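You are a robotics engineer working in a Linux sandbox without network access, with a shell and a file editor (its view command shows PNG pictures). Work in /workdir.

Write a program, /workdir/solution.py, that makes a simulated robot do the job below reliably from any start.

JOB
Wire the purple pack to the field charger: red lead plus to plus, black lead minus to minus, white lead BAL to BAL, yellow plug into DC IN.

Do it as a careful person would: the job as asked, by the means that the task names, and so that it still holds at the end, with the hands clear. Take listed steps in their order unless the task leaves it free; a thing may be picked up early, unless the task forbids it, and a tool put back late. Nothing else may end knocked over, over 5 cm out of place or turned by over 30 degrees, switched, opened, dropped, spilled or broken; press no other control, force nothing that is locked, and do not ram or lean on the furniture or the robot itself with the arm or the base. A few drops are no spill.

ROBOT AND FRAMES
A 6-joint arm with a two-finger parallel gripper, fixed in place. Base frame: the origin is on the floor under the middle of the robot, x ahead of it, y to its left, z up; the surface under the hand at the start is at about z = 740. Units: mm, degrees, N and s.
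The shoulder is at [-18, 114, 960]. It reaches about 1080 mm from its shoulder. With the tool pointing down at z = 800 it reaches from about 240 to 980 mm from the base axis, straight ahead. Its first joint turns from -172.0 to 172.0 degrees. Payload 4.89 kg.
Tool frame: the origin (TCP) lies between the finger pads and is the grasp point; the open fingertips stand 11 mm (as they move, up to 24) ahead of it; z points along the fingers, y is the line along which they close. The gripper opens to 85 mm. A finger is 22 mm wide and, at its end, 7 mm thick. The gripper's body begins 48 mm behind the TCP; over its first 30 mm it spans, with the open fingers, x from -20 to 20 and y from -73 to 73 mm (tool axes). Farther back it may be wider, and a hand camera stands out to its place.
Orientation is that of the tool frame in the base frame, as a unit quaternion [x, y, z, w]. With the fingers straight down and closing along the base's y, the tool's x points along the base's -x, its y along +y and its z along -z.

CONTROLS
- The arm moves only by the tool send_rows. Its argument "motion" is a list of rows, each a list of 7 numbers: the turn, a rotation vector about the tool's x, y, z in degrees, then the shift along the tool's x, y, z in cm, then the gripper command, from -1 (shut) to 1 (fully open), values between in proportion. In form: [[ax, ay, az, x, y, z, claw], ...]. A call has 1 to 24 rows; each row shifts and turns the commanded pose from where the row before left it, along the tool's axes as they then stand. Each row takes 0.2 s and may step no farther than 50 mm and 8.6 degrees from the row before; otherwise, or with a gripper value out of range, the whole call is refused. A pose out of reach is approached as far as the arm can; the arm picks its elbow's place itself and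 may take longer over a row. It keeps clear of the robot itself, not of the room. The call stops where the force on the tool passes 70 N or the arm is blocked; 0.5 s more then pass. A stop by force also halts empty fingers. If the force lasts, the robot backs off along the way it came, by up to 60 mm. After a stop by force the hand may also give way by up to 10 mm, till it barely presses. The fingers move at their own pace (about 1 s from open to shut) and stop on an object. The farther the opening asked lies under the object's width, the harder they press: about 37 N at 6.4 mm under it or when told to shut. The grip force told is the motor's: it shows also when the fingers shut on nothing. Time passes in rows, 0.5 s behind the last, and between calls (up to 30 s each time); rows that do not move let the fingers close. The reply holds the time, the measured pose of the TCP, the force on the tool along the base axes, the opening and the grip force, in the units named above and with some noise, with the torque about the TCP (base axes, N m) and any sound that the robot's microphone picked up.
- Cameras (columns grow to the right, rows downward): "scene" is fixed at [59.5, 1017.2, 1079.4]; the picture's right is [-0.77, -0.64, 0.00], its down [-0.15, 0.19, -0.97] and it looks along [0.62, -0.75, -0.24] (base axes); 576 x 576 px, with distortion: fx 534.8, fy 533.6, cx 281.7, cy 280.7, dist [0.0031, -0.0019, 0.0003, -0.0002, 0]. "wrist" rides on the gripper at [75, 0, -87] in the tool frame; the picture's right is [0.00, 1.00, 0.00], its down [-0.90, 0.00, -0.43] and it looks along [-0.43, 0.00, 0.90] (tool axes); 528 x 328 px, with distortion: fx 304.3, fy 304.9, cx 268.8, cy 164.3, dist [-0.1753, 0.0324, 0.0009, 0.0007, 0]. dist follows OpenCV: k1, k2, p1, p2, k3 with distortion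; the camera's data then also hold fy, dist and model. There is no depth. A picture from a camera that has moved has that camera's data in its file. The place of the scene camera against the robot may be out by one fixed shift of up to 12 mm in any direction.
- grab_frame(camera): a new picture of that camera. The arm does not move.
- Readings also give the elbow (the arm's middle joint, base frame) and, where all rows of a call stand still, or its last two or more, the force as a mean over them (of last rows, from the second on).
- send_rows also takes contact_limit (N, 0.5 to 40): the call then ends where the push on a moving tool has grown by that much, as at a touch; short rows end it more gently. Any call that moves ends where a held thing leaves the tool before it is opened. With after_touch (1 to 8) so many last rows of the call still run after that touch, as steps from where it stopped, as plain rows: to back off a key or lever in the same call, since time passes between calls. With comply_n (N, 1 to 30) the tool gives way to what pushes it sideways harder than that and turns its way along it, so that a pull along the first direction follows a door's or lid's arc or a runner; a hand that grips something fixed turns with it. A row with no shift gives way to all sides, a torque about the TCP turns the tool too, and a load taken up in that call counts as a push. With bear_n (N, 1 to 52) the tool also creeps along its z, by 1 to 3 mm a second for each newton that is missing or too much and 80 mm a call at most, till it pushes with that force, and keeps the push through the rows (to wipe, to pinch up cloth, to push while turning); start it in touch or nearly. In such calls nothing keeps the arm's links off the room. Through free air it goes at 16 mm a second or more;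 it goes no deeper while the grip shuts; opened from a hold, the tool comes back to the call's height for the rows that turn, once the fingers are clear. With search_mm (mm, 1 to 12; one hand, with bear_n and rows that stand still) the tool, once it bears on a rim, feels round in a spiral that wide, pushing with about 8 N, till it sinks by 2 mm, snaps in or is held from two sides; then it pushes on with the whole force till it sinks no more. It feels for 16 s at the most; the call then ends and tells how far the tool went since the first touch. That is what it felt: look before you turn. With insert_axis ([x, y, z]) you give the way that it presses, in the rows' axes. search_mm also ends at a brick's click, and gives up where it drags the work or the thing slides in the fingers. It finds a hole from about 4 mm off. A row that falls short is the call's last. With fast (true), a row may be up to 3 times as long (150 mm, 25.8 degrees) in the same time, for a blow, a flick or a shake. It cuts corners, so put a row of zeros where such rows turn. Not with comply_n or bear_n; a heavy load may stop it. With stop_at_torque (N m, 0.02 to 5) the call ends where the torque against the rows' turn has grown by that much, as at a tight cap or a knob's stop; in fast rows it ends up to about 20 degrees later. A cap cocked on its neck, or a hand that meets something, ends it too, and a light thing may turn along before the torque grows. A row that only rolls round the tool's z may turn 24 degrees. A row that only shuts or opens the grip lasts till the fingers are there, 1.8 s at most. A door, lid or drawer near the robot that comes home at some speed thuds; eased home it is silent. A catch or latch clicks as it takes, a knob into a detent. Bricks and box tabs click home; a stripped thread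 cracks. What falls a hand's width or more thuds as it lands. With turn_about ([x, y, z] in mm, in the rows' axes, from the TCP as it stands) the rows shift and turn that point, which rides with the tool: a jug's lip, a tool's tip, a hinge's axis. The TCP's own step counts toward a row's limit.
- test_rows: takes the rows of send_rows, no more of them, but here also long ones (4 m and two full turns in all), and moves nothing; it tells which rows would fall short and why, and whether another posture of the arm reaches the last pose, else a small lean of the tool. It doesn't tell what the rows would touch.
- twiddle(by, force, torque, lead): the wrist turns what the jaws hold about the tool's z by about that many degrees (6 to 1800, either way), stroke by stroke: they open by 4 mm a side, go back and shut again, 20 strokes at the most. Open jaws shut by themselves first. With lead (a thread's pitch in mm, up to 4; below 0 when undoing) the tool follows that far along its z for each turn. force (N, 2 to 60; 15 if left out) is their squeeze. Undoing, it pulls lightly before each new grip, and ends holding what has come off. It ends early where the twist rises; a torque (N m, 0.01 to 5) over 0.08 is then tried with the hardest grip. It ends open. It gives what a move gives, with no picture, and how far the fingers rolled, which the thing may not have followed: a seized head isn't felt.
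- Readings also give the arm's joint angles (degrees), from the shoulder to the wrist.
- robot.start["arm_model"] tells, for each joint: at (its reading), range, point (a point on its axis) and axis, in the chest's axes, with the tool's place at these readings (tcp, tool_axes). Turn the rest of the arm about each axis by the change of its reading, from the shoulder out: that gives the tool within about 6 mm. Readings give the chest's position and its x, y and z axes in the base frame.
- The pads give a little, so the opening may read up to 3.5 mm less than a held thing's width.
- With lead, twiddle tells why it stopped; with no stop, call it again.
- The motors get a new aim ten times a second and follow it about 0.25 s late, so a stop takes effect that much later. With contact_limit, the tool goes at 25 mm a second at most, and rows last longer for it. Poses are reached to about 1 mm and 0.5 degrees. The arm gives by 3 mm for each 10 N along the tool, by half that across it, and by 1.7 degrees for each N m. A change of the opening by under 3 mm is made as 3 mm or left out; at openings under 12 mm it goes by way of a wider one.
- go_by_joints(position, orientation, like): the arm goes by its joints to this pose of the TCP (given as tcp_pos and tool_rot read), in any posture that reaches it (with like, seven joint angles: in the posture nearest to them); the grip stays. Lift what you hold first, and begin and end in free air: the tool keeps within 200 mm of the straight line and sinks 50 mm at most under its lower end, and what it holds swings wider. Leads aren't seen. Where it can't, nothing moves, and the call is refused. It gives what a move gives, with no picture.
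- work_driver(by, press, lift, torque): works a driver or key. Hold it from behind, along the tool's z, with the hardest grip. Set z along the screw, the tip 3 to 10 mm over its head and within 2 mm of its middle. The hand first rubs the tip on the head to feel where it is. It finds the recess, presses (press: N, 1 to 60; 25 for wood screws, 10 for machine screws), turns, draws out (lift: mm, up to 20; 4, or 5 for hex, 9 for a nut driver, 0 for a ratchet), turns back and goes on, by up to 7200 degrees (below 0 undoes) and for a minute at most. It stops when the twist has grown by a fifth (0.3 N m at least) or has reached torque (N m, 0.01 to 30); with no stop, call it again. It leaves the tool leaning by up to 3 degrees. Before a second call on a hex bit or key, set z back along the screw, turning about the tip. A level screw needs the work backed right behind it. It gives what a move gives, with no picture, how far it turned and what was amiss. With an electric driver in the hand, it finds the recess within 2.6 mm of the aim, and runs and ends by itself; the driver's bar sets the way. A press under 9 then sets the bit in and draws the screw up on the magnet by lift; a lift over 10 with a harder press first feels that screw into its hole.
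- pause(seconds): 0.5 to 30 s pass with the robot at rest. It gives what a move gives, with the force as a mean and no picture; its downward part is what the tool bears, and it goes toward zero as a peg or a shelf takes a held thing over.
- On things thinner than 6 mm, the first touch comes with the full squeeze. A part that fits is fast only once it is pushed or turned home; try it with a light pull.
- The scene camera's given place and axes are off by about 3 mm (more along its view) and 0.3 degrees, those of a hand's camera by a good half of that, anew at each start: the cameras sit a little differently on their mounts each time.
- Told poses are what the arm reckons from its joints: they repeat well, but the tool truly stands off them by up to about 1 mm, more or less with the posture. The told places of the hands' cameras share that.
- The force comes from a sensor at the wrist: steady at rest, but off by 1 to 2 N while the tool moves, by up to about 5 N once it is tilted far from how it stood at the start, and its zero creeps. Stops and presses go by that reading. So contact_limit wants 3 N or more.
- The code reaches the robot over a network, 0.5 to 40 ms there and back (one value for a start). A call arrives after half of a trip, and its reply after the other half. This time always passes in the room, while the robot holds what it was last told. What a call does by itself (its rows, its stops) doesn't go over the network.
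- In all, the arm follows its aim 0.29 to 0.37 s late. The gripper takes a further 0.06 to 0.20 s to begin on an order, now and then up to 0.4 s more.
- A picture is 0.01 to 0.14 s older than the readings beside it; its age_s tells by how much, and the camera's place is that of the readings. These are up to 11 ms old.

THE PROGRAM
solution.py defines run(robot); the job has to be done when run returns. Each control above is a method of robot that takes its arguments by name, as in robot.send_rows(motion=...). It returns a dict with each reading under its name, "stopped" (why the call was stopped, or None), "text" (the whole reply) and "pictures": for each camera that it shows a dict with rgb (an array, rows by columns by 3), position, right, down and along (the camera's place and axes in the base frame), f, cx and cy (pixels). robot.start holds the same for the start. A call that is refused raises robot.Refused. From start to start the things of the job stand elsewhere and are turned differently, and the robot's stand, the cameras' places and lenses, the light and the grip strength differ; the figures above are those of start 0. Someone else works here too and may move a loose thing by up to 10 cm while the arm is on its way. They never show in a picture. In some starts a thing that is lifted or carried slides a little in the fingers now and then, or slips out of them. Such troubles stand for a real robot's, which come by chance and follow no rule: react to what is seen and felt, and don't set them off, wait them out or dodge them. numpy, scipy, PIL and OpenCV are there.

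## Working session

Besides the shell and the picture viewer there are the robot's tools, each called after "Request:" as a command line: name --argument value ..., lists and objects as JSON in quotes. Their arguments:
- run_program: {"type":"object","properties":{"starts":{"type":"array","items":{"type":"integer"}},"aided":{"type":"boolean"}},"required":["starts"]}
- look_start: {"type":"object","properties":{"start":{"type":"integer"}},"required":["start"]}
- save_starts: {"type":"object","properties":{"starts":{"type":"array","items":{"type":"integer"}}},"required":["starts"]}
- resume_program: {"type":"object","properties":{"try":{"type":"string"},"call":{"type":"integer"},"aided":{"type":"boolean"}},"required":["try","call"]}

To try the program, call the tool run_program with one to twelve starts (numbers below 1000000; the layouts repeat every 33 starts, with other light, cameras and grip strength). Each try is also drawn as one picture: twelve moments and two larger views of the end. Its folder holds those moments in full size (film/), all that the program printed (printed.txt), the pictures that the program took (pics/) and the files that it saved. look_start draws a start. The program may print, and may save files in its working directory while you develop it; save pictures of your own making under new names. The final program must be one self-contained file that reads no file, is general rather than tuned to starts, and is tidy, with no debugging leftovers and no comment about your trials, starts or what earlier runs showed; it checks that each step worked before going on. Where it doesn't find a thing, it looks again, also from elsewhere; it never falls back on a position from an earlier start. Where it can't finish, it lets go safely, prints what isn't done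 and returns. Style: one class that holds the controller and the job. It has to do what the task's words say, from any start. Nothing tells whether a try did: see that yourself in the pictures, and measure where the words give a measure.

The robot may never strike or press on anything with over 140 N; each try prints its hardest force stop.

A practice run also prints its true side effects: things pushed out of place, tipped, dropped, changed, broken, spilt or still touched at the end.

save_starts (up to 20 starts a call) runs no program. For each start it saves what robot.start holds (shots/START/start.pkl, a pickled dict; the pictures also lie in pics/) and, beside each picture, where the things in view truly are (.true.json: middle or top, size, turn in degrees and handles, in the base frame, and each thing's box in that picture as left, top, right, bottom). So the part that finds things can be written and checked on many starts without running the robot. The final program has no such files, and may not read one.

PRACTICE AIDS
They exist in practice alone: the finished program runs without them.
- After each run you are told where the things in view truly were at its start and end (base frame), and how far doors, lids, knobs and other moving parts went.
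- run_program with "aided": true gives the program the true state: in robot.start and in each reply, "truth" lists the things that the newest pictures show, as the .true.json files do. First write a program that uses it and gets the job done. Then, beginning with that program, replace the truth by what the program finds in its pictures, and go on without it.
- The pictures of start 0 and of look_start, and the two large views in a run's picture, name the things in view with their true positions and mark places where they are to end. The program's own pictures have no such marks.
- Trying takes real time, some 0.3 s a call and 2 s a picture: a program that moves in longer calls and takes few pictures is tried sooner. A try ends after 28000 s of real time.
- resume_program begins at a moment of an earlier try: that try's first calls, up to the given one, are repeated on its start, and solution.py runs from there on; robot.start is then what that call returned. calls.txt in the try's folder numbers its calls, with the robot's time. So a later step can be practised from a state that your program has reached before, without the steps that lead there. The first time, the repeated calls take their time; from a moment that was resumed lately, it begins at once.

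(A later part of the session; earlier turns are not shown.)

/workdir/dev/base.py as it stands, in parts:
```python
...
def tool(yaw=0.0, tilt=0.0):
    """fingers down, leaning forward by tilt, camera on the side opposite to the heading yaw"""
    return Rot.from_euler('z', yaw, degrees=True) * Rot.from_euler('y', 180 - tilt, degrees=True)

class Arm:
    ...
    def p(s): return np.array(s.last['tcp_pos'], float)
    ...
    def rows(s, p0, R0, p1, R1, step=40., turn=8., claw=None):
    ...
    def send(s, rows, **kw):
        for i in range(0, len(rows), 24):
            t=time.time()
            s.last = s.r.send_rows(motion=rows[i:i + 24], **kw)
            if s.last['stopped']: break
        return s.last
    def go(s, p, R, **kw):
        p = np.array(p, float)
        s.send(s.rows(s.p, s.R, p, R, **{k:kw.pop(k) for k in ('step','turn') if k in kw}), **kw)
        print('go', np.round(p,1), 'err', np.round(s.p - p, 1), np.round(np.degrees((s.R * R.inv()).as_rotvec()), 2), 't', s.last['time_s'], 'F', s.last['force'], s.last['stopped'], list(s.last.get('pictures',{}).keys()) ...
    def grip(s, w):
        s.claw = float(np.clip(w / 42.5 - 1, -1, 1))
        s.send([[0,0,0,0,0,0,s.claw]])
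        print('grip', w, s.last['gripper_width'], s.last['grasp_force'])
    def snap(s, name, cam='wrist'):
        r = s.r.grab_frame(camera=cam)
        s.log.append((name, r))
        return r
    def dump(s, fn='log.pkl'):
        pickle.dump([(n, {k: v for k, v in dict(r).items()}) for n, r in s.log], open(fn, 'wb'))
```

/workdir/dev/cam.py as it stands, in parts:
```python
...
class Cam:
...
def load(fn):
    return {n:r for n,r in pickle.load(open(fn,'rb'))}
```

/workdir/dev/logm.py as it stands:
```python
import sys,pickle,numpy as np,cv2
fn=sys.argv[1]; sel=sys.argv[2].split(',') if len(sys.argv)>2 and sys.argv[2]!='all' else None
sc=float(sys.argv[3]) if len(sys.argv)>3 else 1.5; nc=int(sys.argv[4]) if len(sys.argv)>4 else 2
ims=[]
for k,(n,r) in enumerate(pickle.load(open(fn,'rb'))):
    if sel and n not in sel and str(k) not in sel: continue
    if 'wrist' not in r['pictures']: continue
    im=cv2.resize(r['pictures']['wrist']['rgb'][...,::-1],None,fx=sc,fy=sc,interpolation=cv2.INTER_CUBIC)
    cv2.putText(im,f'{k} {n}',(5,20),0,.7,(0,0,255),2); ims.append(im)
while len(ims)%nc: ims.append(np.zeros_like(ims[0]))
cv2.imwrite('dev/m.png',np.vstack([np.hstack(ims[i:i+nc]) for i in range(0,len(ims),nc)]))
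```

View /workdir/dev/m.png

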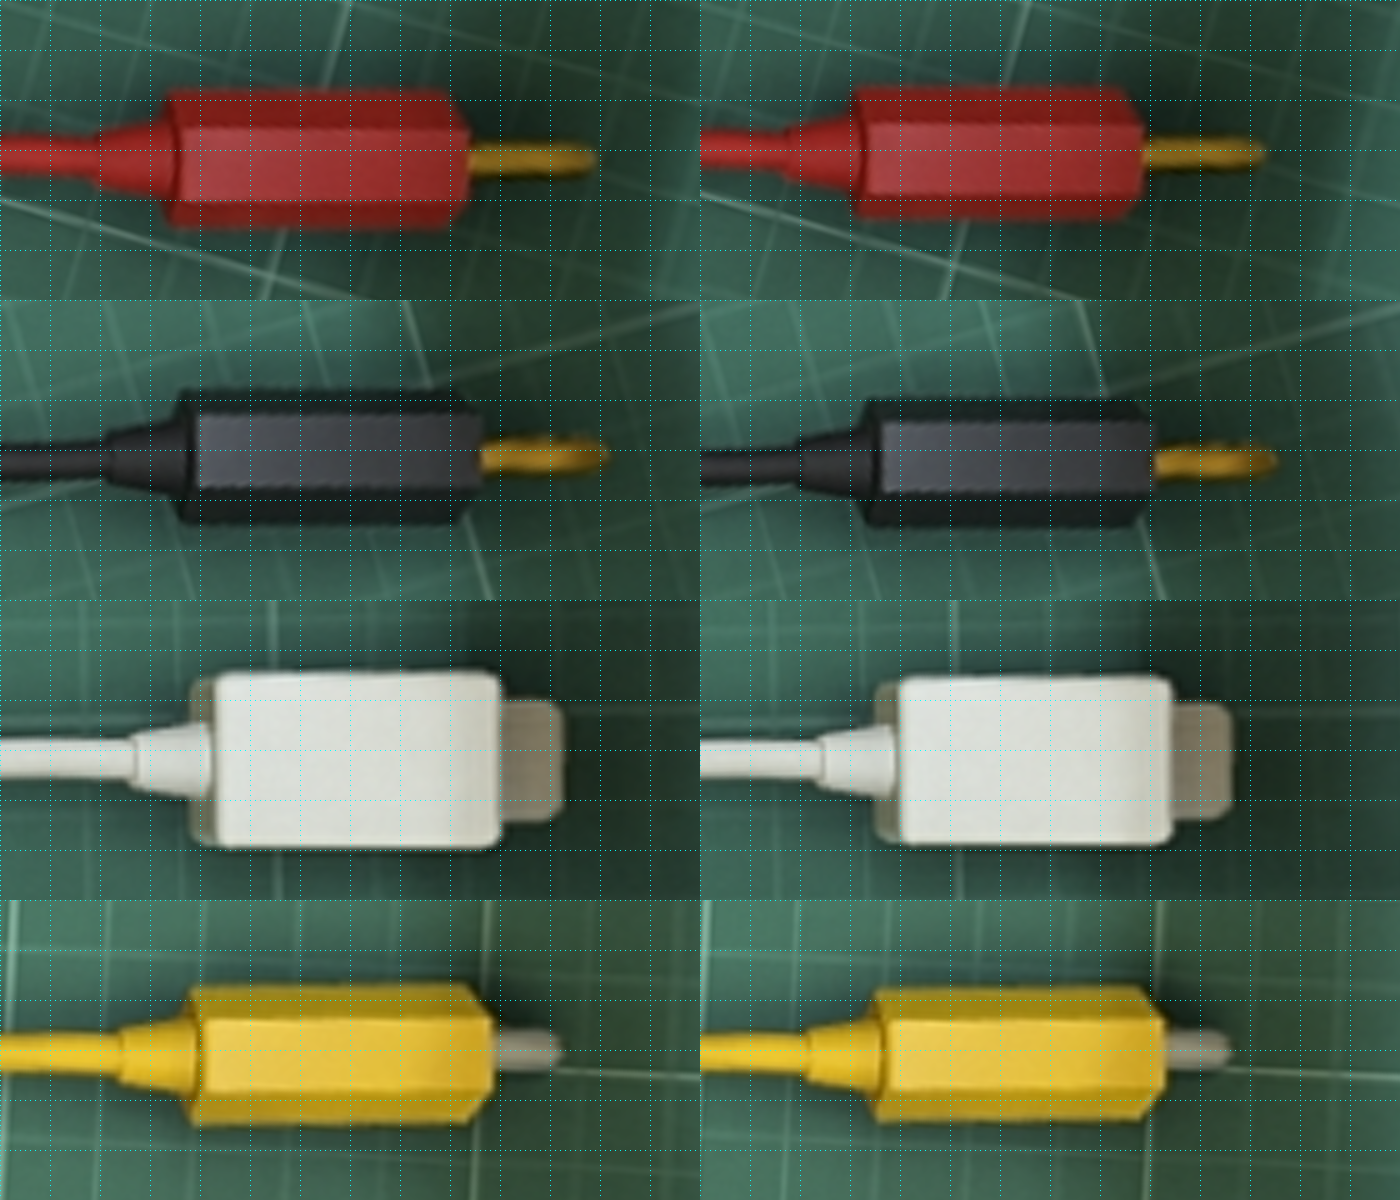

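```bash
cd /workdir; python3 - <<'E'
s=open('dev/base.py').read()
s=s.replace("        s.log.append((name, r))\n","        r = {**{k:v for k,v in s.last.items()}, **r}\n        s.log.append((name, r))\n")
open('dev/base.py','w').write(s)
E
cat dev/base.py > solution.py; cat >> solution.py <<'E'

def run(robot):
    a = Arm(robot)
    def plugs(r,name): return [t for t in r['truth'] if t['name']==name]
    def st(tag): print(tag, a.last['time_s'], a.last['tcp_pos'], a.last['tool_rot'], 'F', a.last['force'], 'M', a.last['moment'], a.last['gripper_width'], a.last['stopped'], [l for l in a.last['text'].split('\n') if l.split(':')[0] not in ('time_s','tcp_pos','tool_rot','force','moment','gripper_width','grasp_force','joint angles','elbow','chest position','chest axes') and not l.startswith('joints allow')])
    R=tool(16,0)
    a.go([530,390,790],R)
    for w in (30,20,12):
        a.grip(w)
        a.go([530,390,770],R)
        a.send([[0,0,0,0,0,0.1,a.claw]]*14, contact_limit=4); st('touch')
        a.last=robot.pause(seconds=0.5); st('pause')
        a.go([530,390,775],R)
    a.grip(26)
    h=np.array([np.cos(np.radians(16)),np.sin(np.radians(16)),0])
    c=np.array([595,359,746])-h*5
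    a.go([c[0],c[1],790],R); a.snap('above')
    a.go([c[0],c[1],765.5],R); a.snap('at')
    a.grip(0); st('grip'); r=a.snap('gripped'); print(plugs(r,'red plug'))
    a.go([c[0],c[1],800],R); r=a.snap('lifted'); print(plugs(r,'red plug'))
    R=tool(0,0)
    z=770.8+19.5
    a.go([698.5-30-8,366.7,z],R,step=20); r=a.snap('pre'); print(plugs(r,'red plug'))
    a.go([698.5-30-3,366.7,z],R,step=20); r=a.snap('pre2'); print(plugs(r,'red plug'))
    for i in range(14):
        a.send([[0,0,0,-0.15,0,0,a.claw],[0]*6+[a.claw],[0]*6+[a.claw]]); st('push')
        if i in (3,8,13):
            r=a.snap('push'); print(plugs(r,'red plug'))
        if a.last['force'][0]<-35: break
    a.grip(24); st('open')
    a.go(a.p+[0,0,40],R); r=a.snap('after'); print(plugs(r,'red plug'))
    a.snap('scene','scene')
    a.dump()
E
```

```text
(no output)
```

Request:
run_program --starts '[0]' --aided true

```text
start 0: the program ran to its end; ended at 51 s after 50 calls; force stops 0; side effects: none; picture: runs/004_start0/film.png
truly, at the start (base frame, mm): white lead middle [553.0, 494.0, 742.0]; white plug middle [650.0, 544.0, 746.0], turned -91.0 degrees; white plug middle [648.0, 440.0, 746.0], turned -91.0 degrees; red lead middle [484.0, 381.0, 743.0]; red plug middle [565.0, 458.0, 747.0], turned -74.0 degrees; red plug middle [595.0, 359.0, 746.0], turned -74.0 degrees; black lead middle [522.0, 267.0, 742.0]; black plug middle [631.0, 289.0, 746.0], turned -106.0 degrees; black plug middle [603.0, 189.0, 746.0], turned -106.0 degrees; yellow supply lead middle [574.0, 689.0, 743.0]; yellow plug middle [626.0, 645.0, 746.0], turned -87.0 degrees
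truly, at the end (base frame, mm): white lead middle [553.0, 494.0, 742.0]; white plug middle [650.0, 544.0, 746.0], turned -91.0 degrees; white plug middle [648.0, 440.0, 746.0], turned -91.0 degrees; red lead middle [549.0, 369.0, 751.0]; red plug middle [559.0, 476.0, 747.0], turned -46.0 degrees; red plug middle [689.0, 367.0, 772.0], turned -90.0 degrees; black lead middle [522.0, 267.0, 742.0]; black plug middle [631.0, 289.0, 746.0], turned -106.0 degrees; black plug middle [603.0, 189.0, 746.0], turned -106.0 degrees; yellow supply lead middle [574.0, 689.0, 743.0]; yellow plug middle [626.0, 645.0, 746.0], turned -87.0 degrees; purple hard-case pack middle [722.0, 325.0, 767.0], turned -90.0 degrees; green receiver battery middle [608.0, 0.0, 755.0], turned -6.0 degrees; orange receiver middle [508.0, 0.0, 748.0], turned -170.0 degrees
, -0.05, 0.03] 13.4 None ['mean force: [-2.54, 2.32, 1.3]']
push 38.5 [673.6, 367.0, 790.9] [-0.003, 1.0, 0.001, -0.001] F [-3.4, 1.9, 1.4] M [-0.11, -0.03, 0.02] 13.4 None ['mean force: [-3.33, 1.87, 1.42]']
push 39.8 [675.6, 367.0, 790.8] [-0.003, 1.0, 0.001, -0.001] F [-3.5, 1.7, 1.1] M [0.0, -0.1, 0.04] 13.4 None ['mean force: [-3.47, 1.61, 1.18]']
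push 41.1 [676.6, 366.8, 791.0] [-0.003, 1.0, 0.001, -0.001] F [-3.7, 1.6, 1.0] M [-0.02, -0.12, 0.04] 13.4 None ['mean force: [-3.4, 1.5, 0.85]']
push 42.4 [678.1, 366.9, 790.8] [-0.003, 1.0, 0.001, -0.002] F [-5.4, 1.6, 1.2] M [-0.05, 0.03, 0.03] 13.4 None ['mean force: [-5.33, 1.36, 1.06]']
[{'name': 'red plug', 'centre': [561.0, 474.0, 747.0], 'size': [14.0, 12.0, 50.0], 'yaw': -49.0, 'tilt': 87, 'foot_top_z': [739.0, 754.0]}, {'name': 'red plug', 'centre': [683.0, 367.0, 772.0], 'size': [14.0, 12.0, 50.0], 'yaw': -90.0, 'tilt': 90, 'foot_top_z': [766.0, 778.0]}]
push 43.7 [678.6, 366.7, 790.8] [-0.003, 1.0, 0.001, -0.002] F [-7.7, 1.2, 1.3] M [-0.01, 0.02, 0.03] 13.4 None ['mean force: [-7.31, 1.16, 1.18]']
push 45.0 [679.0, 366.7, 790.8] [-0.003, 1.0, 0.001, -0.004] F [-8.2, 1.1, 1.3] M [-0.01, 0.08, 0.03] 13.4 None ['mean force: [-8.31, 1.05, 1.32]']
push 46.3 [680.1, 366.7, 791.1] [-0.003, 1.0, 0.001, -0.004] F [-10.9, 0.9, 1.9] M [0.0, 0.03, 0.03] 13.4 None ['mean force: [-10.71, 1.07, 1.78]']
push 47.6 [682.7, 366.7, 790.8] [-0.002, 1.0, 0.0, -0.004] F [-8.8, 0.5, 2.4] M [-0.04, 0.01, 0.01] 13.4 None ['mean force: [-8.8, 0.44, 2.05]']
push 48.9 [684.3, 366.7, 790.9] [-0.003, 1.0, 0.001, -0.004] F [-8.8, 2.1, 1.4] M [-0.05, 0.01, 0.04] 13.4 None ['mean force: [-8.65, 1.6, 1.48]', 'heard: snap']
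[{'name': 'red plug', 'centre': [559.0, 476.0, 747.0], 'size': [14.0, 12.0, 50.0], 'yaw': -46.0, 'tilt': 87, 'foot_top_z': [739.0, 754.0]}, {'name': 'red plug', 'centre': [689.0, 367.0, 772.0], 'size': [14.0, 12.0, 50.0], 'yaw': -90.0, 'tilt': 90, 'foot_top_z': [766.0, 778.0]}]
grip 24 24.0 0.1
open 50.5 [684.3, 366.7, 790.9] [-0.003, 1.0, 0.002, -0.003] F [-0.5, 0.8, 0.1] M [-0.1, -0.07, 0.01] 24.0 None ['mean force: [-0.8, 0.82, 0.03]']
go [684.3 366.7 830.9] err [ 1.4  0.  -0.1] [ 0.11 -0.34 -0.11] t 51.4 F [-0.6, 0.7, 0.0] None []
[{'name': 'red plug', 'centre': [559.0, 476.0, 747.0], 'size': [14.0, 12.0, 50.0], 'yaw': -46.0, 'tilt': 87, 'foot_top_z': [739.0, 754.0]}, {'name': 'red plug', 'centre': [689.0, 367.0, 772.0], 'size': [14.0, 12.0, 50.0], 'yaw': -90.0, 'tilt': 90, 'foot_top_z': [766.0, 778.0]}]
```

```bash
cd /workdir; d=$(ls -d runs/* | tail -1); echo $d; cut -c1-330 $d/printed.txt; python3 dev/logm.py $d/log.pkl all 1 3
```

```text
runs/004_start0
go [530. 390. 790.] err [ 0.5 -0.4  0.4] [-0.03  0.23 -0.02] t 2.3 F [-0.1, 0.6, 0.0] None []
grip 30 30.4 0.1
go [530. 390. 770.] err [-0.2  0.4  0.2] [-0.02  0.11 -0.02] t 4.9 F [0.0, 0.5, 0.2] None []
touch 7.5 [530.0, 390.4, 763.0] [-0.139, 0.99, 0.0, -0.001] F [0.2, 0.2, 0.8] M [-0.01, -0.04, 0.02] 30.4 stopped in row 10: the force on the tool changed by as much as was asked; the commanded pose now lies on the row's line, as far along as the tool got ["stopped in row 10: the force on the tool changed by as much as was asked
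pause 8.5 [529.9, 390.4, 763.0] [-0.139, 0.99, 0.0, -0.001] F [0.3, 0.2, 0.5] M [-0.03, 0.01, 0.02] 30.4 None ['mean force: [0.04, 0.07, 0.68]']
go [530. 390. 775.] err [-0.1  0.7  0.3] [-0.02  0.11 -0.02] t 9.4 F [-0.4, 0.3, -0.7] None []
grip 20 19.5 0.1
go [530. 390. 770.] err [-0.3 -0.8 -0.2] [-0.05 -0.47 -0.02] t 11.6 F [-0.5, 0.4, 0.1] None []
touch 14.1 [529.9, 389.2, 763.7] [-0.139, 0.99, -0.001, 0.003] F [0.0, 0.1, 0.4] M [0.02, -0.03, 0.02] 19.5 stopped in row 10: the force on the tool changed by as much as was asked; the commanded pose now lies on the row's line, as far along as the tool got ["stopped in row 10: the force on the tool changed by as much as was ask
pause 15.1 [529.9, 389.2, 763.7] [-0.139, 0.99, -0.001, 0.003] F [0.2, -0.1, 0.3] M [0.03, 0.01, 0.02] 19.5 None ['mean force: [0.19, 0.13, 0.37]']
go [530. 390. 775.] err [-0.1  0.7  0.1] [-0.07 -0.36 -0.02] t 16.0 F [0.2, 0.2, 0.0] None []
grip 12 11.5 0.0
go [530. 390. 770.] err [-0.1 -0.7  0.1] [-0.45 -0.06 -0.02] t 18.2 F [0.1, 0.1, 0.6] None []
touch 20.7 [530.2, 389.3, 764.0] [-0.139, 0.99, -0.003, 0.0] F [-0.1, 1.2, 0.3] M [-0.16, -0.08, 0.03] 11.5 stopped in row 10: the force on the tool changed by as much as was asked; the commanded pose now lies on the row's line, as far along as the tool got ["stopped in row 10: the force on the tool changed by as much as was ask
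pause 21.7 [530.2, 389.3, 764.0] [-0.139, 0.99, -0.003, 0.0] F [0.2, 0.8, 0.1] M [-0.11, -0.01, 0.03] 11.5 None ['mean force: [-0.13, 0.82, 0.16]']
go [530. 390. 775.] err [-0.9  0.2  0.1] [-0.05  0.34 -0.02] t 22.6 F [0.0, 0.9, -0.4] None []
grip 26 25.6 0.1
go [590.2 357.6 790. ] err [0.6 0.1 0.6] [ 0.03 -0.23 -0.02] t 25.0 F [-0.7, 0.7, -0.2] None []
go [590.2 357.6 765.5] err [-0.1  0.4 -0.6] [-0.07 -0.36 -0.02] t 25.9 F [-0.2, 0.1, 0.6] None []
grip 0 13.4 36.6
grip 27.3 [590.1, 357.9, 764.9] [-0.139, 0.99, -0.001, 0.003] F [-0.1, 0.3, 1.0] M [-0.06, -0.01, 0.0] 13.4 None ['mean force: [-0.28, 0.24, 0.91]']
[{'name': 'red plug', 'centre': [565.0, 458.0, 747.0], 'size': [14.0, 12.0, 50.0], 'yaw': -74.0, 'tilt': 87, 'foot_top_z': [739.0, 754.0]}, {'name': 'red plug', 'centre': [595.0, 359.0, 746.0], 'size': [14.0, 12.0, 50.0], 'yaw': -74.0, 'tilt': 90, 'foot_top_z': [740.0, 752.0]}]
go [590.2 357.6 800. ] err [ 0.6 -0.5 -0.3] [ 0.34  0.05 -0.02] t 28.2 F [-0.1, 0.3, -1.0] None []
[{'name': 'red plug', 'centre': [565.0, 459.0, 747.0], 'size': [14.0, 12.0, 50.0], 'yaw': -74.0, 'tilt': 87, 'foot_top_z': [739.0, 754.0]}, {'name': 'red plug', 'centre': [595.0, 358.0, 781.0], 'size': [14.0, 12.0, 50.0], 'yaw': -74.0, 'tilt': 90, 'foot_top_z': [775.0, 787.0]}]
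go [660.5 366.7 790.3] err [-0.3  0.6 -0.2] [-0.34  0.34  0.23] t 29.7 F [-0.7, 0.3, 0.2] None []
[{'name': 'red plug', 'centre': [565.0, 462.0, 747.0], 'size': [14.0, 12.0, 50.0], 'yaw': -69.0, 'tilt': 87, 'foot_top_z': [739.0, 754.0]}, {'name': 'red plug', 'centre': [665.0, 367.0, 771.0], 'size': [14.0, 12.0, 50.0], 'yaw': -90.0, 'tilt': 89, 'foot_top_z': [765.0, 778.0]}]
go [665.5 366.7 790.3] err [-0.6 -0.1  0.3] [0.11 0.   0.23] t 30.6 F [-0.1, 0.8, 0.1] None []
[{'name': 'red plug', 'centre': [565.0, 463.0, 747.0], 'size': [14.0, 12.0, 50.0], 'yaw': -66.0, 'tilt': 87, 'foot_top_z': [739.0, 754.0]}, {'name': 'red plug', 'centre': [670.0, 367.0, 772.0], 'size': [14.0, 12.0, 50.0], 'yaw': -90.0, 'tilt': 90, 'foot_top_z': [766.0, 778.0]}]
push 32.0 [667.2, 366.7, 790.4] [-0.002, 1.0, 0.001, 0.0] F [-0.1, 0.3, 0.0] M [-0.02, -0.03, 0.01] 13.4 None ['mean force: [-0.29, 0.59, 0.07]']
push 33.3 [668.5, 366.4, 790.4] [-0.002, 1.0, 0.001, 0.0] F [-0.9, 0.5, -0.4] M [-0.06, -0.14, 0.01] 13.4 None ['mean force: [-0.82, 0.39, -0.18]']
push 34.6 [669.8, 366.5, 790.5] [-0.002, 1.0, 0.001, 0.0] F [-1.3, 0.4, -0.6] M [-0.05, -0.18, -0.01] 13.4 None ['mean force: [-0.95, 0.49, -0.26]']
push 35.9 [671.0, 366.7, 790.9] [-0.003, 1.0, 0.002, 0.0] F [-2.1, 3.0, 1.2] M [-0.05, -0.13, 0.06] 13.4 None ['mean force: [-2.26, 2.42, 1.11]']
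[{'name': 'red plug', 'centre': [562.0, 470.0, 747.0], 'size': [14.0, 12.0, 50.0], 'yaw': -54.0, 'tilt': 87, 'foot_top_z': [739.0, 754.0]}, {'name': 'red plug', 'centre': [676.0, 367.0, 772.0], 'size': [14.0, 12.0, 50.0], 'yaw': -90.0, 'tilt': 90, 'foot_top_z': [766.0, 778.0]}]
push 37.2 [672.5, 367.0, 790.8] [-0.003, 1.0, 0.001, -0.001] F [-2.8, 2.3, 1.4] M [-0.14, -0.05, 0.03] 13.4 None ['mean force: [-2.54, 2.32, 1.3]']
push 38.5 [673.6, 367.0, 790.9] [-0.003, 1.0, 0.001, -0.001] F [-3.4, 1.9, 1.4] M [-0.11, -0.03, 0.02] 13.4 None ['mean force: [-3.33, 1.87, 1.42]']
push 39.8 [675.6, 367.0, 790.8] [-0.003, 1.0, 0.001, -0.001] F [-3.5, 1.7, 1.1] M [0.0, -0.1, 0.04] 13.4 None ['mean force: [-3.47, 1.61, 1.18]']
push 41.1 [676.6, 366.8, 791.0] [-0.003, 1.0, 0.001, -0.001] F [-3.7, 1.6, 1.0] M [-0.02, -0.12, 0.04] 13.4 None ['mean force: [-3.4, 1.5, 0.85]']
push 42.4 [678.1, 366.9, 790.8] [-0.003, 1.0, 0.001, -0.002] F [-5.4, 1.6, 1.2] M [-0.05, 0.03, 0.03] 13.4 None ['mean force: [-5.33, 1.36, 1.06]']
[{'name': 'red plug', 'centre': [561.0, 474.0, 747.0], 'size': [14.0, 12.0, 50.0], 'yaw': -49.0, 'tilt': 87, 'foot_top_z': [739.0, 754.0]}, {'name': 'red plug', 'centre': [683.0, 367.0, 772.0], 'size': [14.0, 12.0, 50.0], 'yaw': -90.0, 'tilt': 90, 'foot_top_z': [766.0, 778.0]}]
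push 43.7 [678.6, 366.7, 790.8] [-0.003, 1.0, 0.001, -0.002] F [-7.7, 1.2, 1.3] M [-0.01, 0.02, 0.03] 13.4 None ['mean force: [-7.31, 1.16, 1.18]']
push 45.0 [679.0, 366.7, 790.8] [-0.003, 1.0, 0.001, -0.004] F [-8.2, 1.1, 1.3] M [-0.01, 0.08, 0.03] 13.4 None ['mean force: [-8.31, 1.05, 1.32]']
push 46.3 [680.1, 366.7, 791.1] [-0.003, 1.0, 0.001, -0.004] F [-10.9, 0.9, 1.9] M [0.0, 0.03, 0.03] 13.4 None ['mean force: [-10.71, 1.07, 1.78]']
push 47.6 [682.7, 366.7, 790.8] [-0.002, 1.0, 0.0, -0.004] F [-8.8, 0.5, 2.4] M [-0.04, 0.01, 0.01] 13.4 None ['mean force: [-8.8, 0.44, 2.05]']
push 48.9 [684.3, 366.7, 790.9] [-0.003, 1.0, 0.001, -0.004] F [-8.8, 2.1, 1.4] M [-0.05, 0.01, 0.04] 13.4 None ['mean force: [-8.65, 1.6, 1.48]', 'heard: snap']
[{'name': 'red plug', 'centre': [559.0, 476.0, 747.0], 'size': [14.0, 12.0, 50.0], 'yaw': -46.0, 'tilt': 87, 'foot_top_z': [739.0, 754.0]}, {'name': 'red plug', 'centre': [689.0, 367.0, 772.0], 'size': [14.0, 12.0, 50.0], 'yaw': -90.0, 'tilt': 90, 'foot_top_z': [766.0, 778.0]}]
grip 24 24.0 0.1
open 50.5 [684.3, 366.7, 790.9] [-0.003, 1.0, 0.002, -0.003] F [-0.5, 0.8, 0.1] M [-0.1, -0.07, 0.01] 24.0 None ['mean force: [-0.8, 0.82, 0.03]']
go [684.3 366.7 830.9] err [ 1.4  0.  -0.1] [ 0.11 -0.34 -0.11] t 51.4 F [-0.6, 0.7, 0.0] None []
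[{'name': 'red plug', 'centre': [559.0, 476.0, 747.0], 'size': [14.0, 12.0, 50.0], 'yaw': -46.0, 'tilt': 87, 'foot_top_z': [739.0, 754.0]}, {'name': 'red plug', 'centre': [689.0, 367.0, 772.0], 'size': [14.0, 12.0, 50.0], 'yaw': -90.0, 'tilt': 90, 'foot_top_z': [766.0, 778.0]}]
```

View /workdir/dev/m.png

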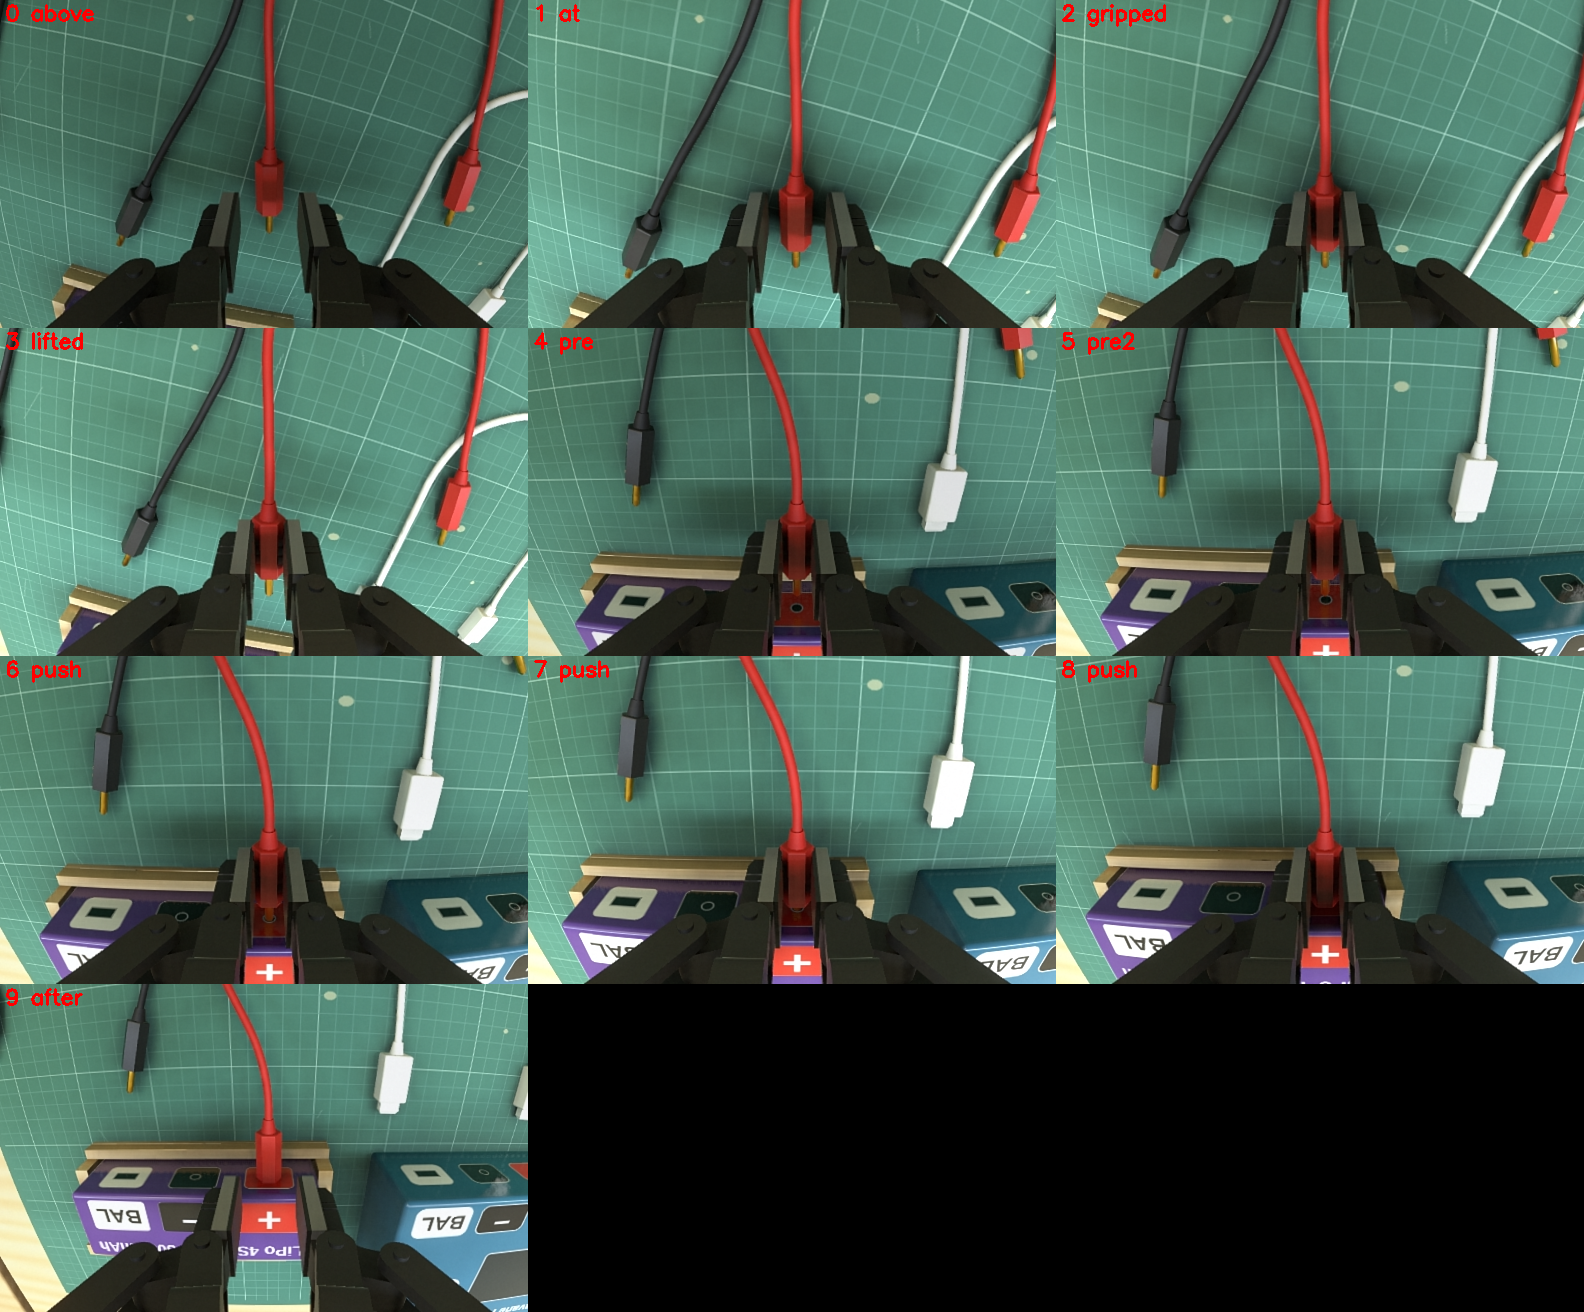

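```bash
cd /workdir; cat > dev/t4.py <<'E'
import sys; sys.path.insert(0,'dev')
from cam import *
import json
from scipy.spatial.transform import Rotation as Rot
for i in range(0,33,2):
    s=pickle.load(open(f'shots/{i}/start.pkl','rb')); p=s['pictures']['wrist']; c=Cam(p)
    A=np.array(s['arm_model']['tool_axes']); R=Rot.from_quat(s['tool_rot'])
    g=p['rgb'].astype(float).mean(2)
    pk=[t for cam in ('wrist','scene') for t in json.load(open(f'shots/{i}/pics/000_{cam}.true.json'))['things'] if 'pack' in t['name']]
    print(i,np.round(R.inv().apply(c.pos-s['tcp_pos']),1),np.round(R.inv().apply(c.M[2]),3),p['f'],p['cx'],p['cy'],p['dist'][:2],s['gripper_width'],[(t['centre'],t['yaw']) for t in pk[:1]])
ims=[]
for i in range(0,33,2):
    s=pickle.load(open(f'shots/{i}/start.pkl','rb')); p=s['pictures']['wrist']['rgb']
    im=cv2.resize(np.hstack([p[200:250,135:175],p[200:250,362:402]]),None,fx=4,fy=4,interpolation=cv2.INTER_CUBIC); im[::20,::3]=255; im[::3,::20]=255
    ims.append(im)
cv2.imwrite('dev/m.png',np.vstack([np.hstack(ims[i:i+4]) for i in range(0,16,4)])[...,::-1])
E
python3 dev/t4.py; grep -n . runs/004_start0/calls.txt | sed -n 22,34p
```

```text
0 [ 75.5  -0.7 -87.5] [-0.432 -0.     0.902] 304.3 268.8 164.3 [-0.1753  0.0324] 85.1 []
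2 [ 76.2   0.2 -87.4] [-0.431 -0.001  0.902] 304.3 268.8 164.3 [-0.1753  0.0324] 85.1 [([722.0, 325.0, 767.0], -90.0)]
4 [ 75.3  -1.2 -87.3] [-0.431  0.001  0.903] 304.3 268.8 164.3 [-0.1753  0.0324] 85.2 [([821.0, 225.0, 767.0], -90.0)]
6 [ 76.1   0.9 -87.4] [-0.431  0.001  0.903] 304.3 268.8 164.3 [-0.1753  0.0324] 85.1 [([772.0, 325.0, 767.0], -90.0)]
8 [ 75.3  -0.9 -87.7] [-0.429 -0.001  0.903] 304.3 268.8 164.3 [-0.1753  0.0324] 85.0 [([722.0, 325.0, 767.0], -90.0)]
10 [ 74.3  -0.8 -87.1] [-0.43  -0.     0.903] 304.3 268.8 164.3 [-0.1753  0.0324] 85.3 []
12 [ 75.9   1.1 -87.7] [-0.431 -0.001  0.902] 304.3 268.8 164.3 [-0.1753  0.0324] 85.2 [([721.0, 325.0, 767.0], -90.0)]
14 [ 76.2  -0.1 -87.2] [-0.43  -0.002  0.903] 304.3 268.8 164.3 [-0.1753  0.0324] 85.0 []
16 [ 74.1   0.9 -87.7] [-0.43   0.     0.903] 304.3 268.8 164.3 [-0.1753  0.0324] 85.0 []
18 [ 75.2  -0.9 -87.2] [-0.43   0.001  0.903] 304.3 268.8 164.3 [-0.1753  0.0324] 85.3 []
20 [ 74.3   0.8 -87.6] [-0.43  -0.     0.903] 304.3 268.8 164.3 [-0.1753  0.0324] 85.1 []
22 [ 76.8  -0.4 -87.6] [-0.432 -0.     0.902] 304.3 268.8 164.3 [-0.1753  0.0324] 85.2 []
24 [ 75.9   0.9 -87.6] [-0.429  0.001  0.903] 304.3 268.8 164.3 [-0.1753  0.0324] 85.1 []
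26 [ 74.    0.5 -87.5] [-0.431 -0.001  0.902] 304.3 268.8 164.3 [-0.1753  0.0324] 85.2 []
28 [ 75.    1.3 -87.4] [-0.431 -0.001  0.902] 304.3 268.8 164.3 [-0.1753  0.0324] 85.1 []
30 [ 75.8   1.  -87.6] [-0.43   0.001  0.903] 304.3 268.8 164.3 [-0.1753  0.0324] 85.2 []
32 [ 74.4   0.2 -87.5] [-0.432 -0.001  0.902] 304.3 268.8 164.3 [-0.1753  0.0324] 85.1 []
22:22 27.3 s send_rows
23:23 27.3 s grab_frame
24:24 28.2 s send_rows
25:25 28.2 s grab_frame
26:26 29.7 s send_rows
27:27 29.7 s grab_frame
28:28 30.6 s send_rows
29:29 30.7 s grab_frame
30:30 32.0 s send_rows
31:31 33.3 s send_rows
32:32 34.6 s send_rows
33:33 35.9 s send_rows
34:34 35.9 s grab_frame
```

View /workdir/dev/m.png

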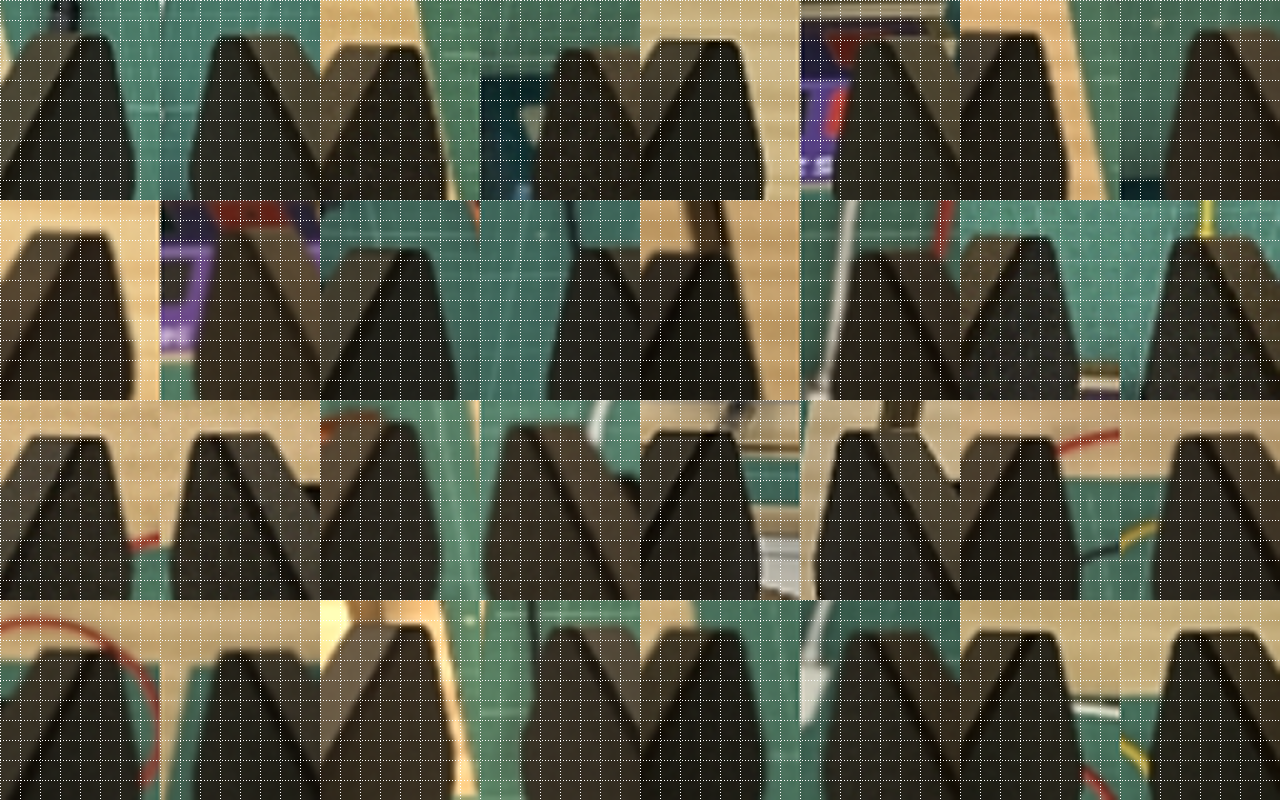

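```bash
cd /workdir; cat >> dev/base.py <<'E'
    def st(a,tag):
        l=a.last
        print(tag, l['time_s'], l['tcp_pos'], 'F', l['force'], 'M', l['moment'], l['gripper_width'], (l['stopped'] or '')[:60], [x for x in l['text'].split('\n') if x.split(':')[0] not in ('time_s','tcp_pos','tool_rot','force','moment','gripper_width','grasp_force','joint angles','elbow','chest position','chest axes') and not x.startswith(('joints allow','stopped in'))])
    def fine(s,p,R):
        for i in range(2):
            s.send(s.rows(s.p,s.R,np.array(p,float),R))
    def plugs(s,name):
        r=s.snap(name); return [(t['centre'],t['yaw'],t['tilt']) for t in r['truth'] if t['name']==name+' plug']
E
cat dev/base.py > solution.py; cat >> solution.py <<'E'

def run(robot):
    a = Arm(robot); a.claw=-1
    a.last=robot.pause(seconds=0.5)
    R=tool(0,0)
    for dy,dz in ((0,0),(1.5,0),(2.5,0),(3.5,0),(-2.5,0),(0,-1.5),(0,-2.5),(0,-3.5),(0,2.5),(5,0)):
        a.fine([664,367+dy,790.9+dz],R); a.st(f'pre {dy} {dz}')
        a.send([[0,0,0,-0.1,0,0,-1]]*12,contact_limit=6); a.st('  push')
        a.send([[0,0,0,(a.p[0]-664)/10,0,0,-1]])
    print(a.plugs('red'))
    a.fine([664,367+3,790.9-2.5],R); a.st('pre')
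    a.send([[0,0,0,-0.1,0,0,-1]]*12,contact_limit=4); a.st('  push')
    a.send([[0,0,0,0,0,0,-1]]*3,bear_n=16,search_mm=6,insert_axis=[-1,0,0]); a.st('  search')
    print(a.plugs('red'))
    a.send([[0,0,0,0,0,0,-1]]*3,bear_n=20,insert_axis=[-1,0,0]); a.st('  bear')
    print(a.plugs('red'))
    for i in range(14):
        a.send([[0,0,0,0.1,0,0,-1],[0]*6+[-1],[0]*6+[-1]]); a.st('pull')
    print(a.plugs('red'))
    a.dump()
E
```

```text
(no output)
```

Request:
resume_program --try "runs/004_start0" --call 28 --aided true

```text
start 0: the program ran to its end; ended at 115 s after 64 calls; force stops 0; side effects: ch red lead pack is still touched; picture: runs/005_start0/film.png
truly, at the start (base frame, mm): white lead middle [553.0, 494.0, 742.0]; white plug middle [650.0, 544.0, 746.0], turned -91.0 degrees; white plug middle [648.0, 440.0, 746.0], turned -91.0 degrees; red lead middle [484.0, 381.0, 743.0]; red plug middle [565.0, 458.0, 747.0], turned -74.0 degrees; red plug middle [595.0, 359.0, 746.0], turned -74.0 degrees; black lead middle [522.0, 267.0, 742.0]; black plug middle [631.0, 289.0, 746.0], turned -106.0 degrees; black plug middle [603.0, 189.0, 746.0], turned -106.0 degrees; yellow supply lead middle [574.0, 689.0, 743.0]; yellow plug middle [626.0, 645.0, 746.0], turned -87.0 degrees
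truly, at the end (base frame, mm): white lead middle [553.0, 494.0, 742.0]; white plug middle [650.0, 544.0, 746.0], turned -91.0 degrees; white plug middle [648.0, 440.0, 746.0], turned -91.0 degrees; red lead middle [548.0, 374.0, 751.0]; red plug middle [565.0, 483.0, 747.0], turned -46.0 degrees; red plug middle [685.0, 367.0, 773.0], turned -90.0 degrees; black lead middle [522.0, 267.0, 742.0]; black plug middle [631.0, 289.0, 746.0], turned -106.0 degrees; black plug middle [603.0, 189.0, 746.0], turned -106.0 degrees; yellow supply lead middle [574.0, 689.0, 743.0]; yellow plug middle [626.0, 645.0, 746.0], turned -87.0 degrees; purple hard-case pack middle [720.0, 324.0, 769.0], turned -90.0 degrees; green receiver battery middle [608.0, 0.0, 755.0], turned -6.0 degrees; orange receiver middle [508.0, 0.0, 748.0], turned -170.0 degrees
7), ([669.0, 372.0, 772.0], -90.0, 90)]
pre 85.7 [664.1, 369.9, 788.9] F [0.0, 0.9, 0.1] M [-0.1, -0.03, 0.0] 13.4  []
  push 87.9 [669.2, 370.3, 788.7] F [-1.5, 1.1, 0.0] M [-0.14, -0.12, 0.02] 13.4 stopped in row 9: the force on the tool changed by as much a []
  search 95.0 [684.7, 366.8, 791.5] F [-2.7, 0.6, 0.3] M [0.05, -0.17, 0.04] 13.4 stopped in row 3: it sank and bears again, or is held from t ['mean force: [-7.69, 0.55, 0.74]', 'the tool went since the first touch: [15.5, -3.4, 2.7]', 'heard: snap']
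[([565.0, 482.0, 747.0], -48.0, 87), ([689.0, 367.0, 773.0], -90.0, 88)]
  bear 96.3 [685.0, 366.9, 791.7] F [-20.4, -1.8, 5.0] M [-0.04, 0.02, -0.03] 13.4  ['mean force: [-15.77, -1.65, 4.0]']
[([565.0, 483.0, 747.0], -46.0, 87), ([689.0, 367.0, 773.0], -90.0, 88)]
pull 97.6 [684.9, 367.0, 791.7] F [-16.8, -1.9, 5.9] M [-0.08, 0.02, -0.02] 13.4  ['mean force: [-16.35, -1.89, 5.82]']
pull 98.9 [684.9, 367.0, 791.6] F [-13.4, 0.2, 3.0] M [-0.03, 0.03, 0.0] 13.4  ['mean force: [-13.72, -0.07, 3.55]']
pull 100.2 [684.9, 367.0, 791.6] F [-11.8, -1.5, 3.3] M [-0.05, 0.01, -0.01] 13.4  ['mean force: [-11.87, -1.41, 3.04]']
pull 101.5 [684.8, 367.0, 791.6] F [-9.5, 0.2, 2.4] M [-0.04, -0.03, 0.01] 13.4  ['mean force: [-9.43, 0.24, 2.4]']
pull 102.8 [684.8, 367.0, 791.5] F [-5.2, 0.4, 1.4] M [-0.03, -0.01, 0.01] 13.4  ['mean force: [-5.52, 0.37, 1.45]']
pull 104.1 [684.7, 367.0, 791.4] F [-0.8, 0.1, 0.1] M [0.01, -0.09, 0.02] 13.4  ['mean force: [-1.25, 0.48, 0.36]']
pull 105.4 [684.7, 367.0, 791.4] F [-0.7, 0.4, 0.4] M [-0.05, -0.1, 0.02] 13.4  ['mean force: [-0.76, 0.37, 0.36]']
pull 106.7 [683.2, 366.7, 791.4] F [1.4, -0.6, 0.2] M [-0.02, -0.19, 0.01] 13.4  ['mean force: [1.53, -0.35, -0.23]']
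pull 108.0 [683.1, 366.7, 791.4] F [4.1, -0.4, -0.6] M [0.0, -0.21, 0.01] 13.4  ['mean force: [4.21, -0.28, -0.69]']
pull 109.3 [682.7, 366.6, 791.4] F [6.2, 1.4, -1.3] M [0.0, -0.17, 0.04] 13.4  ['mean force: [6.09, 1.32, -1.06]']
pull 110.6 [682.5, 366.9, 791.5] F [7.5, -0.2, -1.2] M [-0.01, -0.27, 0.01] 13.4  ['mean force: [7.66, 0.1, -1.22]']
pull 111.9 [681.7, 366.6, 791.6] F [8.7, 0.2, -1.5] M [-0.06, -0.24, 0.01] 13.4  ['mean force: [8.78, 0.77, -1.47]']
pull 113.2 [681.3, 366.5, 791.6] F [9.9, 1.9, -2.0] M [-0.03, -0.32, 0.05] 13.4  ['mean force: [10.12, 1.74, -2.11]']
pull 114.5 [680.7, 366.7, 791.9] F [11.2, 0.4, -2.0] M [-0.08, -0.37, 0.01] 13.4  ['mean force: [11.32, 0.42, -2.06]']
[([565.0, 483.0, 747.0], -46.0, 87), ([685.0, 367.0, 773.0], -90.0, 89)]
```

```bash
cd /workdir; d=$(ls -d runs/* | tail -1); echo $d; cut -c1-330 $d/printed.txt | head -40
```

```text
runs/005_start0
pre 0 0 33.5 [663.7, 366.8, 791.3] F [-0.5, 0.6, -0.2] M [-0.06, -0.09, 0.01] 13.4  []
  push 36.6 [674.6, 366.9, 790.9] F [-4.8, 0.0, -0.4] M [-0.09, 0.0, -0.01] 13.4  []
pre 1.5 0 39.3 [663.1, 368.8, 791.4] F [0.1, 0.4, 0.1] M [-0.04, 0.01, 0.01] 13.4  []
  push 41.7 [670.0, 368.5, 791.0] F [-0.7, -0.2, -0.1] M [-0.01, -0.06, 0.01] 13.4 stopped in row 10: the force on the tool changed by as much  []
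pre 2.5 0 44.4 [663.5, 369.9, 791.0] F [-0.7, 0.2, 0.2] M [-0.02, -0.1, 0.01] 13.4  []
  push 46.9 [669.2, 369.6, 790.9] F [-1.0, 0.7, -0.3] M [-0.11, -0.02, 0.0] 13.4 stopped in row 9: the force on the tool changed by as much a []
pre 3.5 0 49.5 [664.2, 371.0, 791.1] F [-0.4, 0.2, 0.0] M [-0.01, -0.07, 0.01] 13.4  []
  push 51.9 [669.2, 370.5, 790.6] F [-0.6, 1.0, -0.1] M [-0.12, 0.0, 0.0] 13.4 stopped in row 9: the force on the tool changed by as much a []
pre -2.5 0 54.6 [664.1, 363.5, 791.3] F [0.1, 1.2, -0.2] M [-0.17, 0.01, -0.01] 13.4  []
  push 56.9 [669.0, 363.9, 790.4] F [-1.6, 1.0, 1.0] M [-0.12, -0.14, -0.01] 13.4 stopped in row 9: the force on the tool changed by as much a []
pre 0 -1.5 59.6 [664.4, 366.8, 789.3] F [0.0, 0.7, 0.2] M [-0.08, -0.01, -0.01] 13.4  []
  push 62.1 [670.3, 367.0, 789.8] F [-1.0, 1.3, 0.0] M [-0.16, -0.13, 0.01] 13.4 stopped in row 10: the force on the tool changed by as much  []
pre 0 -2.5 64.8 [663.9, 367.2, 788.3] F [-0.2, 0.6, -0.5] M [-0.05, -0.05, 0.01] 13.4  []
  push 67.1 [669.0, 366.7, 788.2] F [-1.1, 0.7, 0.9] M [-0.09, -0.08, 0.0] 13.4 stopped in row 9: the force on the tool changed by as much a []
pre 0 -3.5 69.8 [664.6, 366.8, 787.5] F [-0.3, 0.7, 0.3] M [-0.09, -0.04, -0.01] 13.4  []
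  push 72.1 [669.0, 367.2, 787.2] F [-1.2, 0.9, -0.4] M [-0.12, -0.09, 0.02] 13.4 stopped in row 9: the force on the tool changed by as much a []
pre 0 2.5 74.8 [664.4, 366.8, 793.8] F [-0.3, 0.3, -0.2] M [-0.03, -0.06, 0.0] 13.4  []
  push 77.9 [674.1, 366.6, 791.5] F [-4.4, -0.6, -2.6] M [-0.04, 0.02, -0.02] 13.4  []
pre 5 0 80.6 [663.7, 372.0, 790.9] F [0.1, 0.3, 0.3] M [-0.04, -0.01, 0.0] 13.4  []
  push 82.9 [669.0, 372.1, 790.5] F [-2.0, 0.8, -0.2] M [-0.07, -0.16, 0.01] 13.4 stopped in row 9: the force on the tool changed by as much a []
[([564.0, 479.0, 747.0], -49.0, 87), ([669.0, 372.0, 772.0], -90.0, 90)]
pre 85.7 [664.1, 369.9, 788.9] F [0.0, 0.9, 0.1] M [-0.1, -0.03, 0.0] 13.4  []
  push 87.9 [669.2, 370.3, 788.7] F [-1.5, 1.1, 0.0] M [-0.14, -0.12, 0.02] 13.4 stopped in row 9: the force on the tool changed by as much a []
  search 95.0 [684.7, 366.8, 791.5] F [-2.7, 0.6, 0.3] M [0.05, -0.17, 0.04] 13.4 stopped in row 3: it sank and bears again, or is held from t ['mean force: [-7.69, 0.55, 0.74]', 'the tool went since the first touch: [15.5, -3.4, 2.7]', 'heard: snap']
[([565.0, 482.0, 747.0], -48.0, 87), ([689.0, 367.0, 773.0], -90.0, 88)]
  bear 96.3 [685.0, 366.9, 791.7] F [-20.4, -1.8, 5.0] M [-0.04, 0.02, -0.03] 13.4  ['mean force: [-15.77, -1.65, 4.0]']
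[([565.0, 483.0, 747.0], -46.0, 87), ([689.0, 367.0, 773.0], -90.0, 88)]
pull 97.6 [684.9, 367.0, 791.7] F [-16.8, -1.9, 5.9] M [-0.08, 0.02, -0.02] 13.4  ['mean force: [-16.35, -1.89, 5.82]']
pull 98.9 [684.9, 367.0, 791.6] F [-13.4, 0.2, 3.0] M [-0.03, 0.03, 0.0] 13.4  ['mean force: [-13.72, -0.07, 3.55]']
pull 100.2 [684.9, 367.0, 791.6] F [-11.8, -1.5, 3.3] M [-0.05, 0.01, -0.01] 13.4  ['mean force: [-11.87, -1.41, 3.04]']
pull 101.5 [684.8, 367.0, 791.6] F [-9.5, 0.2, 2.4] M [-0.04, -0.03, 0.01] 13.4  ['mean force: [-9.43, 0.24, 2.4]']
pull 102.8 [684.8, 367.0, 791.5] F [-5.2, 0.4, 1.4] M [-0.03, -0.01, 0.01] 13.4  ['mean force: [-5.52, 0.37, 1.45]']
pull 104.1 [684.7, 367.0, 791.4] F [-0.8, 0.1, 0.1] M [0.01, -0.09, 0.02] 13.4  ['mean force: [-1.25, 0.48, 0.36]']
pull 105.4 [684.7, 367.0, 791.4] F [-0.7, 0.4, 0.4] M [-0.05, -0.1, 0.02] 13.4  ['mean force: [-0.76, 0.37, 0.36]']
pull 106.7 [683.2, 366.7, 791.4] F [1.4, -0.6, 0.2] M [-0.02, -0.19, 0.01] 13.4  ['mean force: [1.53, -0.35, -0.23]']
pull 108.0 [683.1, 366.7, 791.4] F [4.1, -0.4, -0.6] M [0.0, -0.21, 0.01] 13.4  ['mean force: [4.21, -0.28, -0.69]']
pull 109.3 [682.7, 366.6, 791.4] F [6.2, 1.4, -1.3] M [0.0, -0.17, 0.04] 13.4  ['mean force: [6.09, 1.32, -1.06]']
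pull 110.6 [682.5, 366.9, 791.5] F [7.5, -0.2, -1.2] M [-0.01, -0.27, 0.01] 13.4  ['mean force: [7.66, 0.1, -1.22]']
pull 111.9 [681.7, 366.6, 791.6] F [8.7, 0.2, -1.5] M [-0.06, -0.24, 0.01] 13.4  ['mean force: [8.78, 0.77, -1.47]']
pull 113.2 [681.3, 366.5, 791.6] F [9.9, 1.9, -2.0] M [-0.03, -0.32, 0.05] 13.4  ['mean force: [10.12, 1.74, -2.11]']
```

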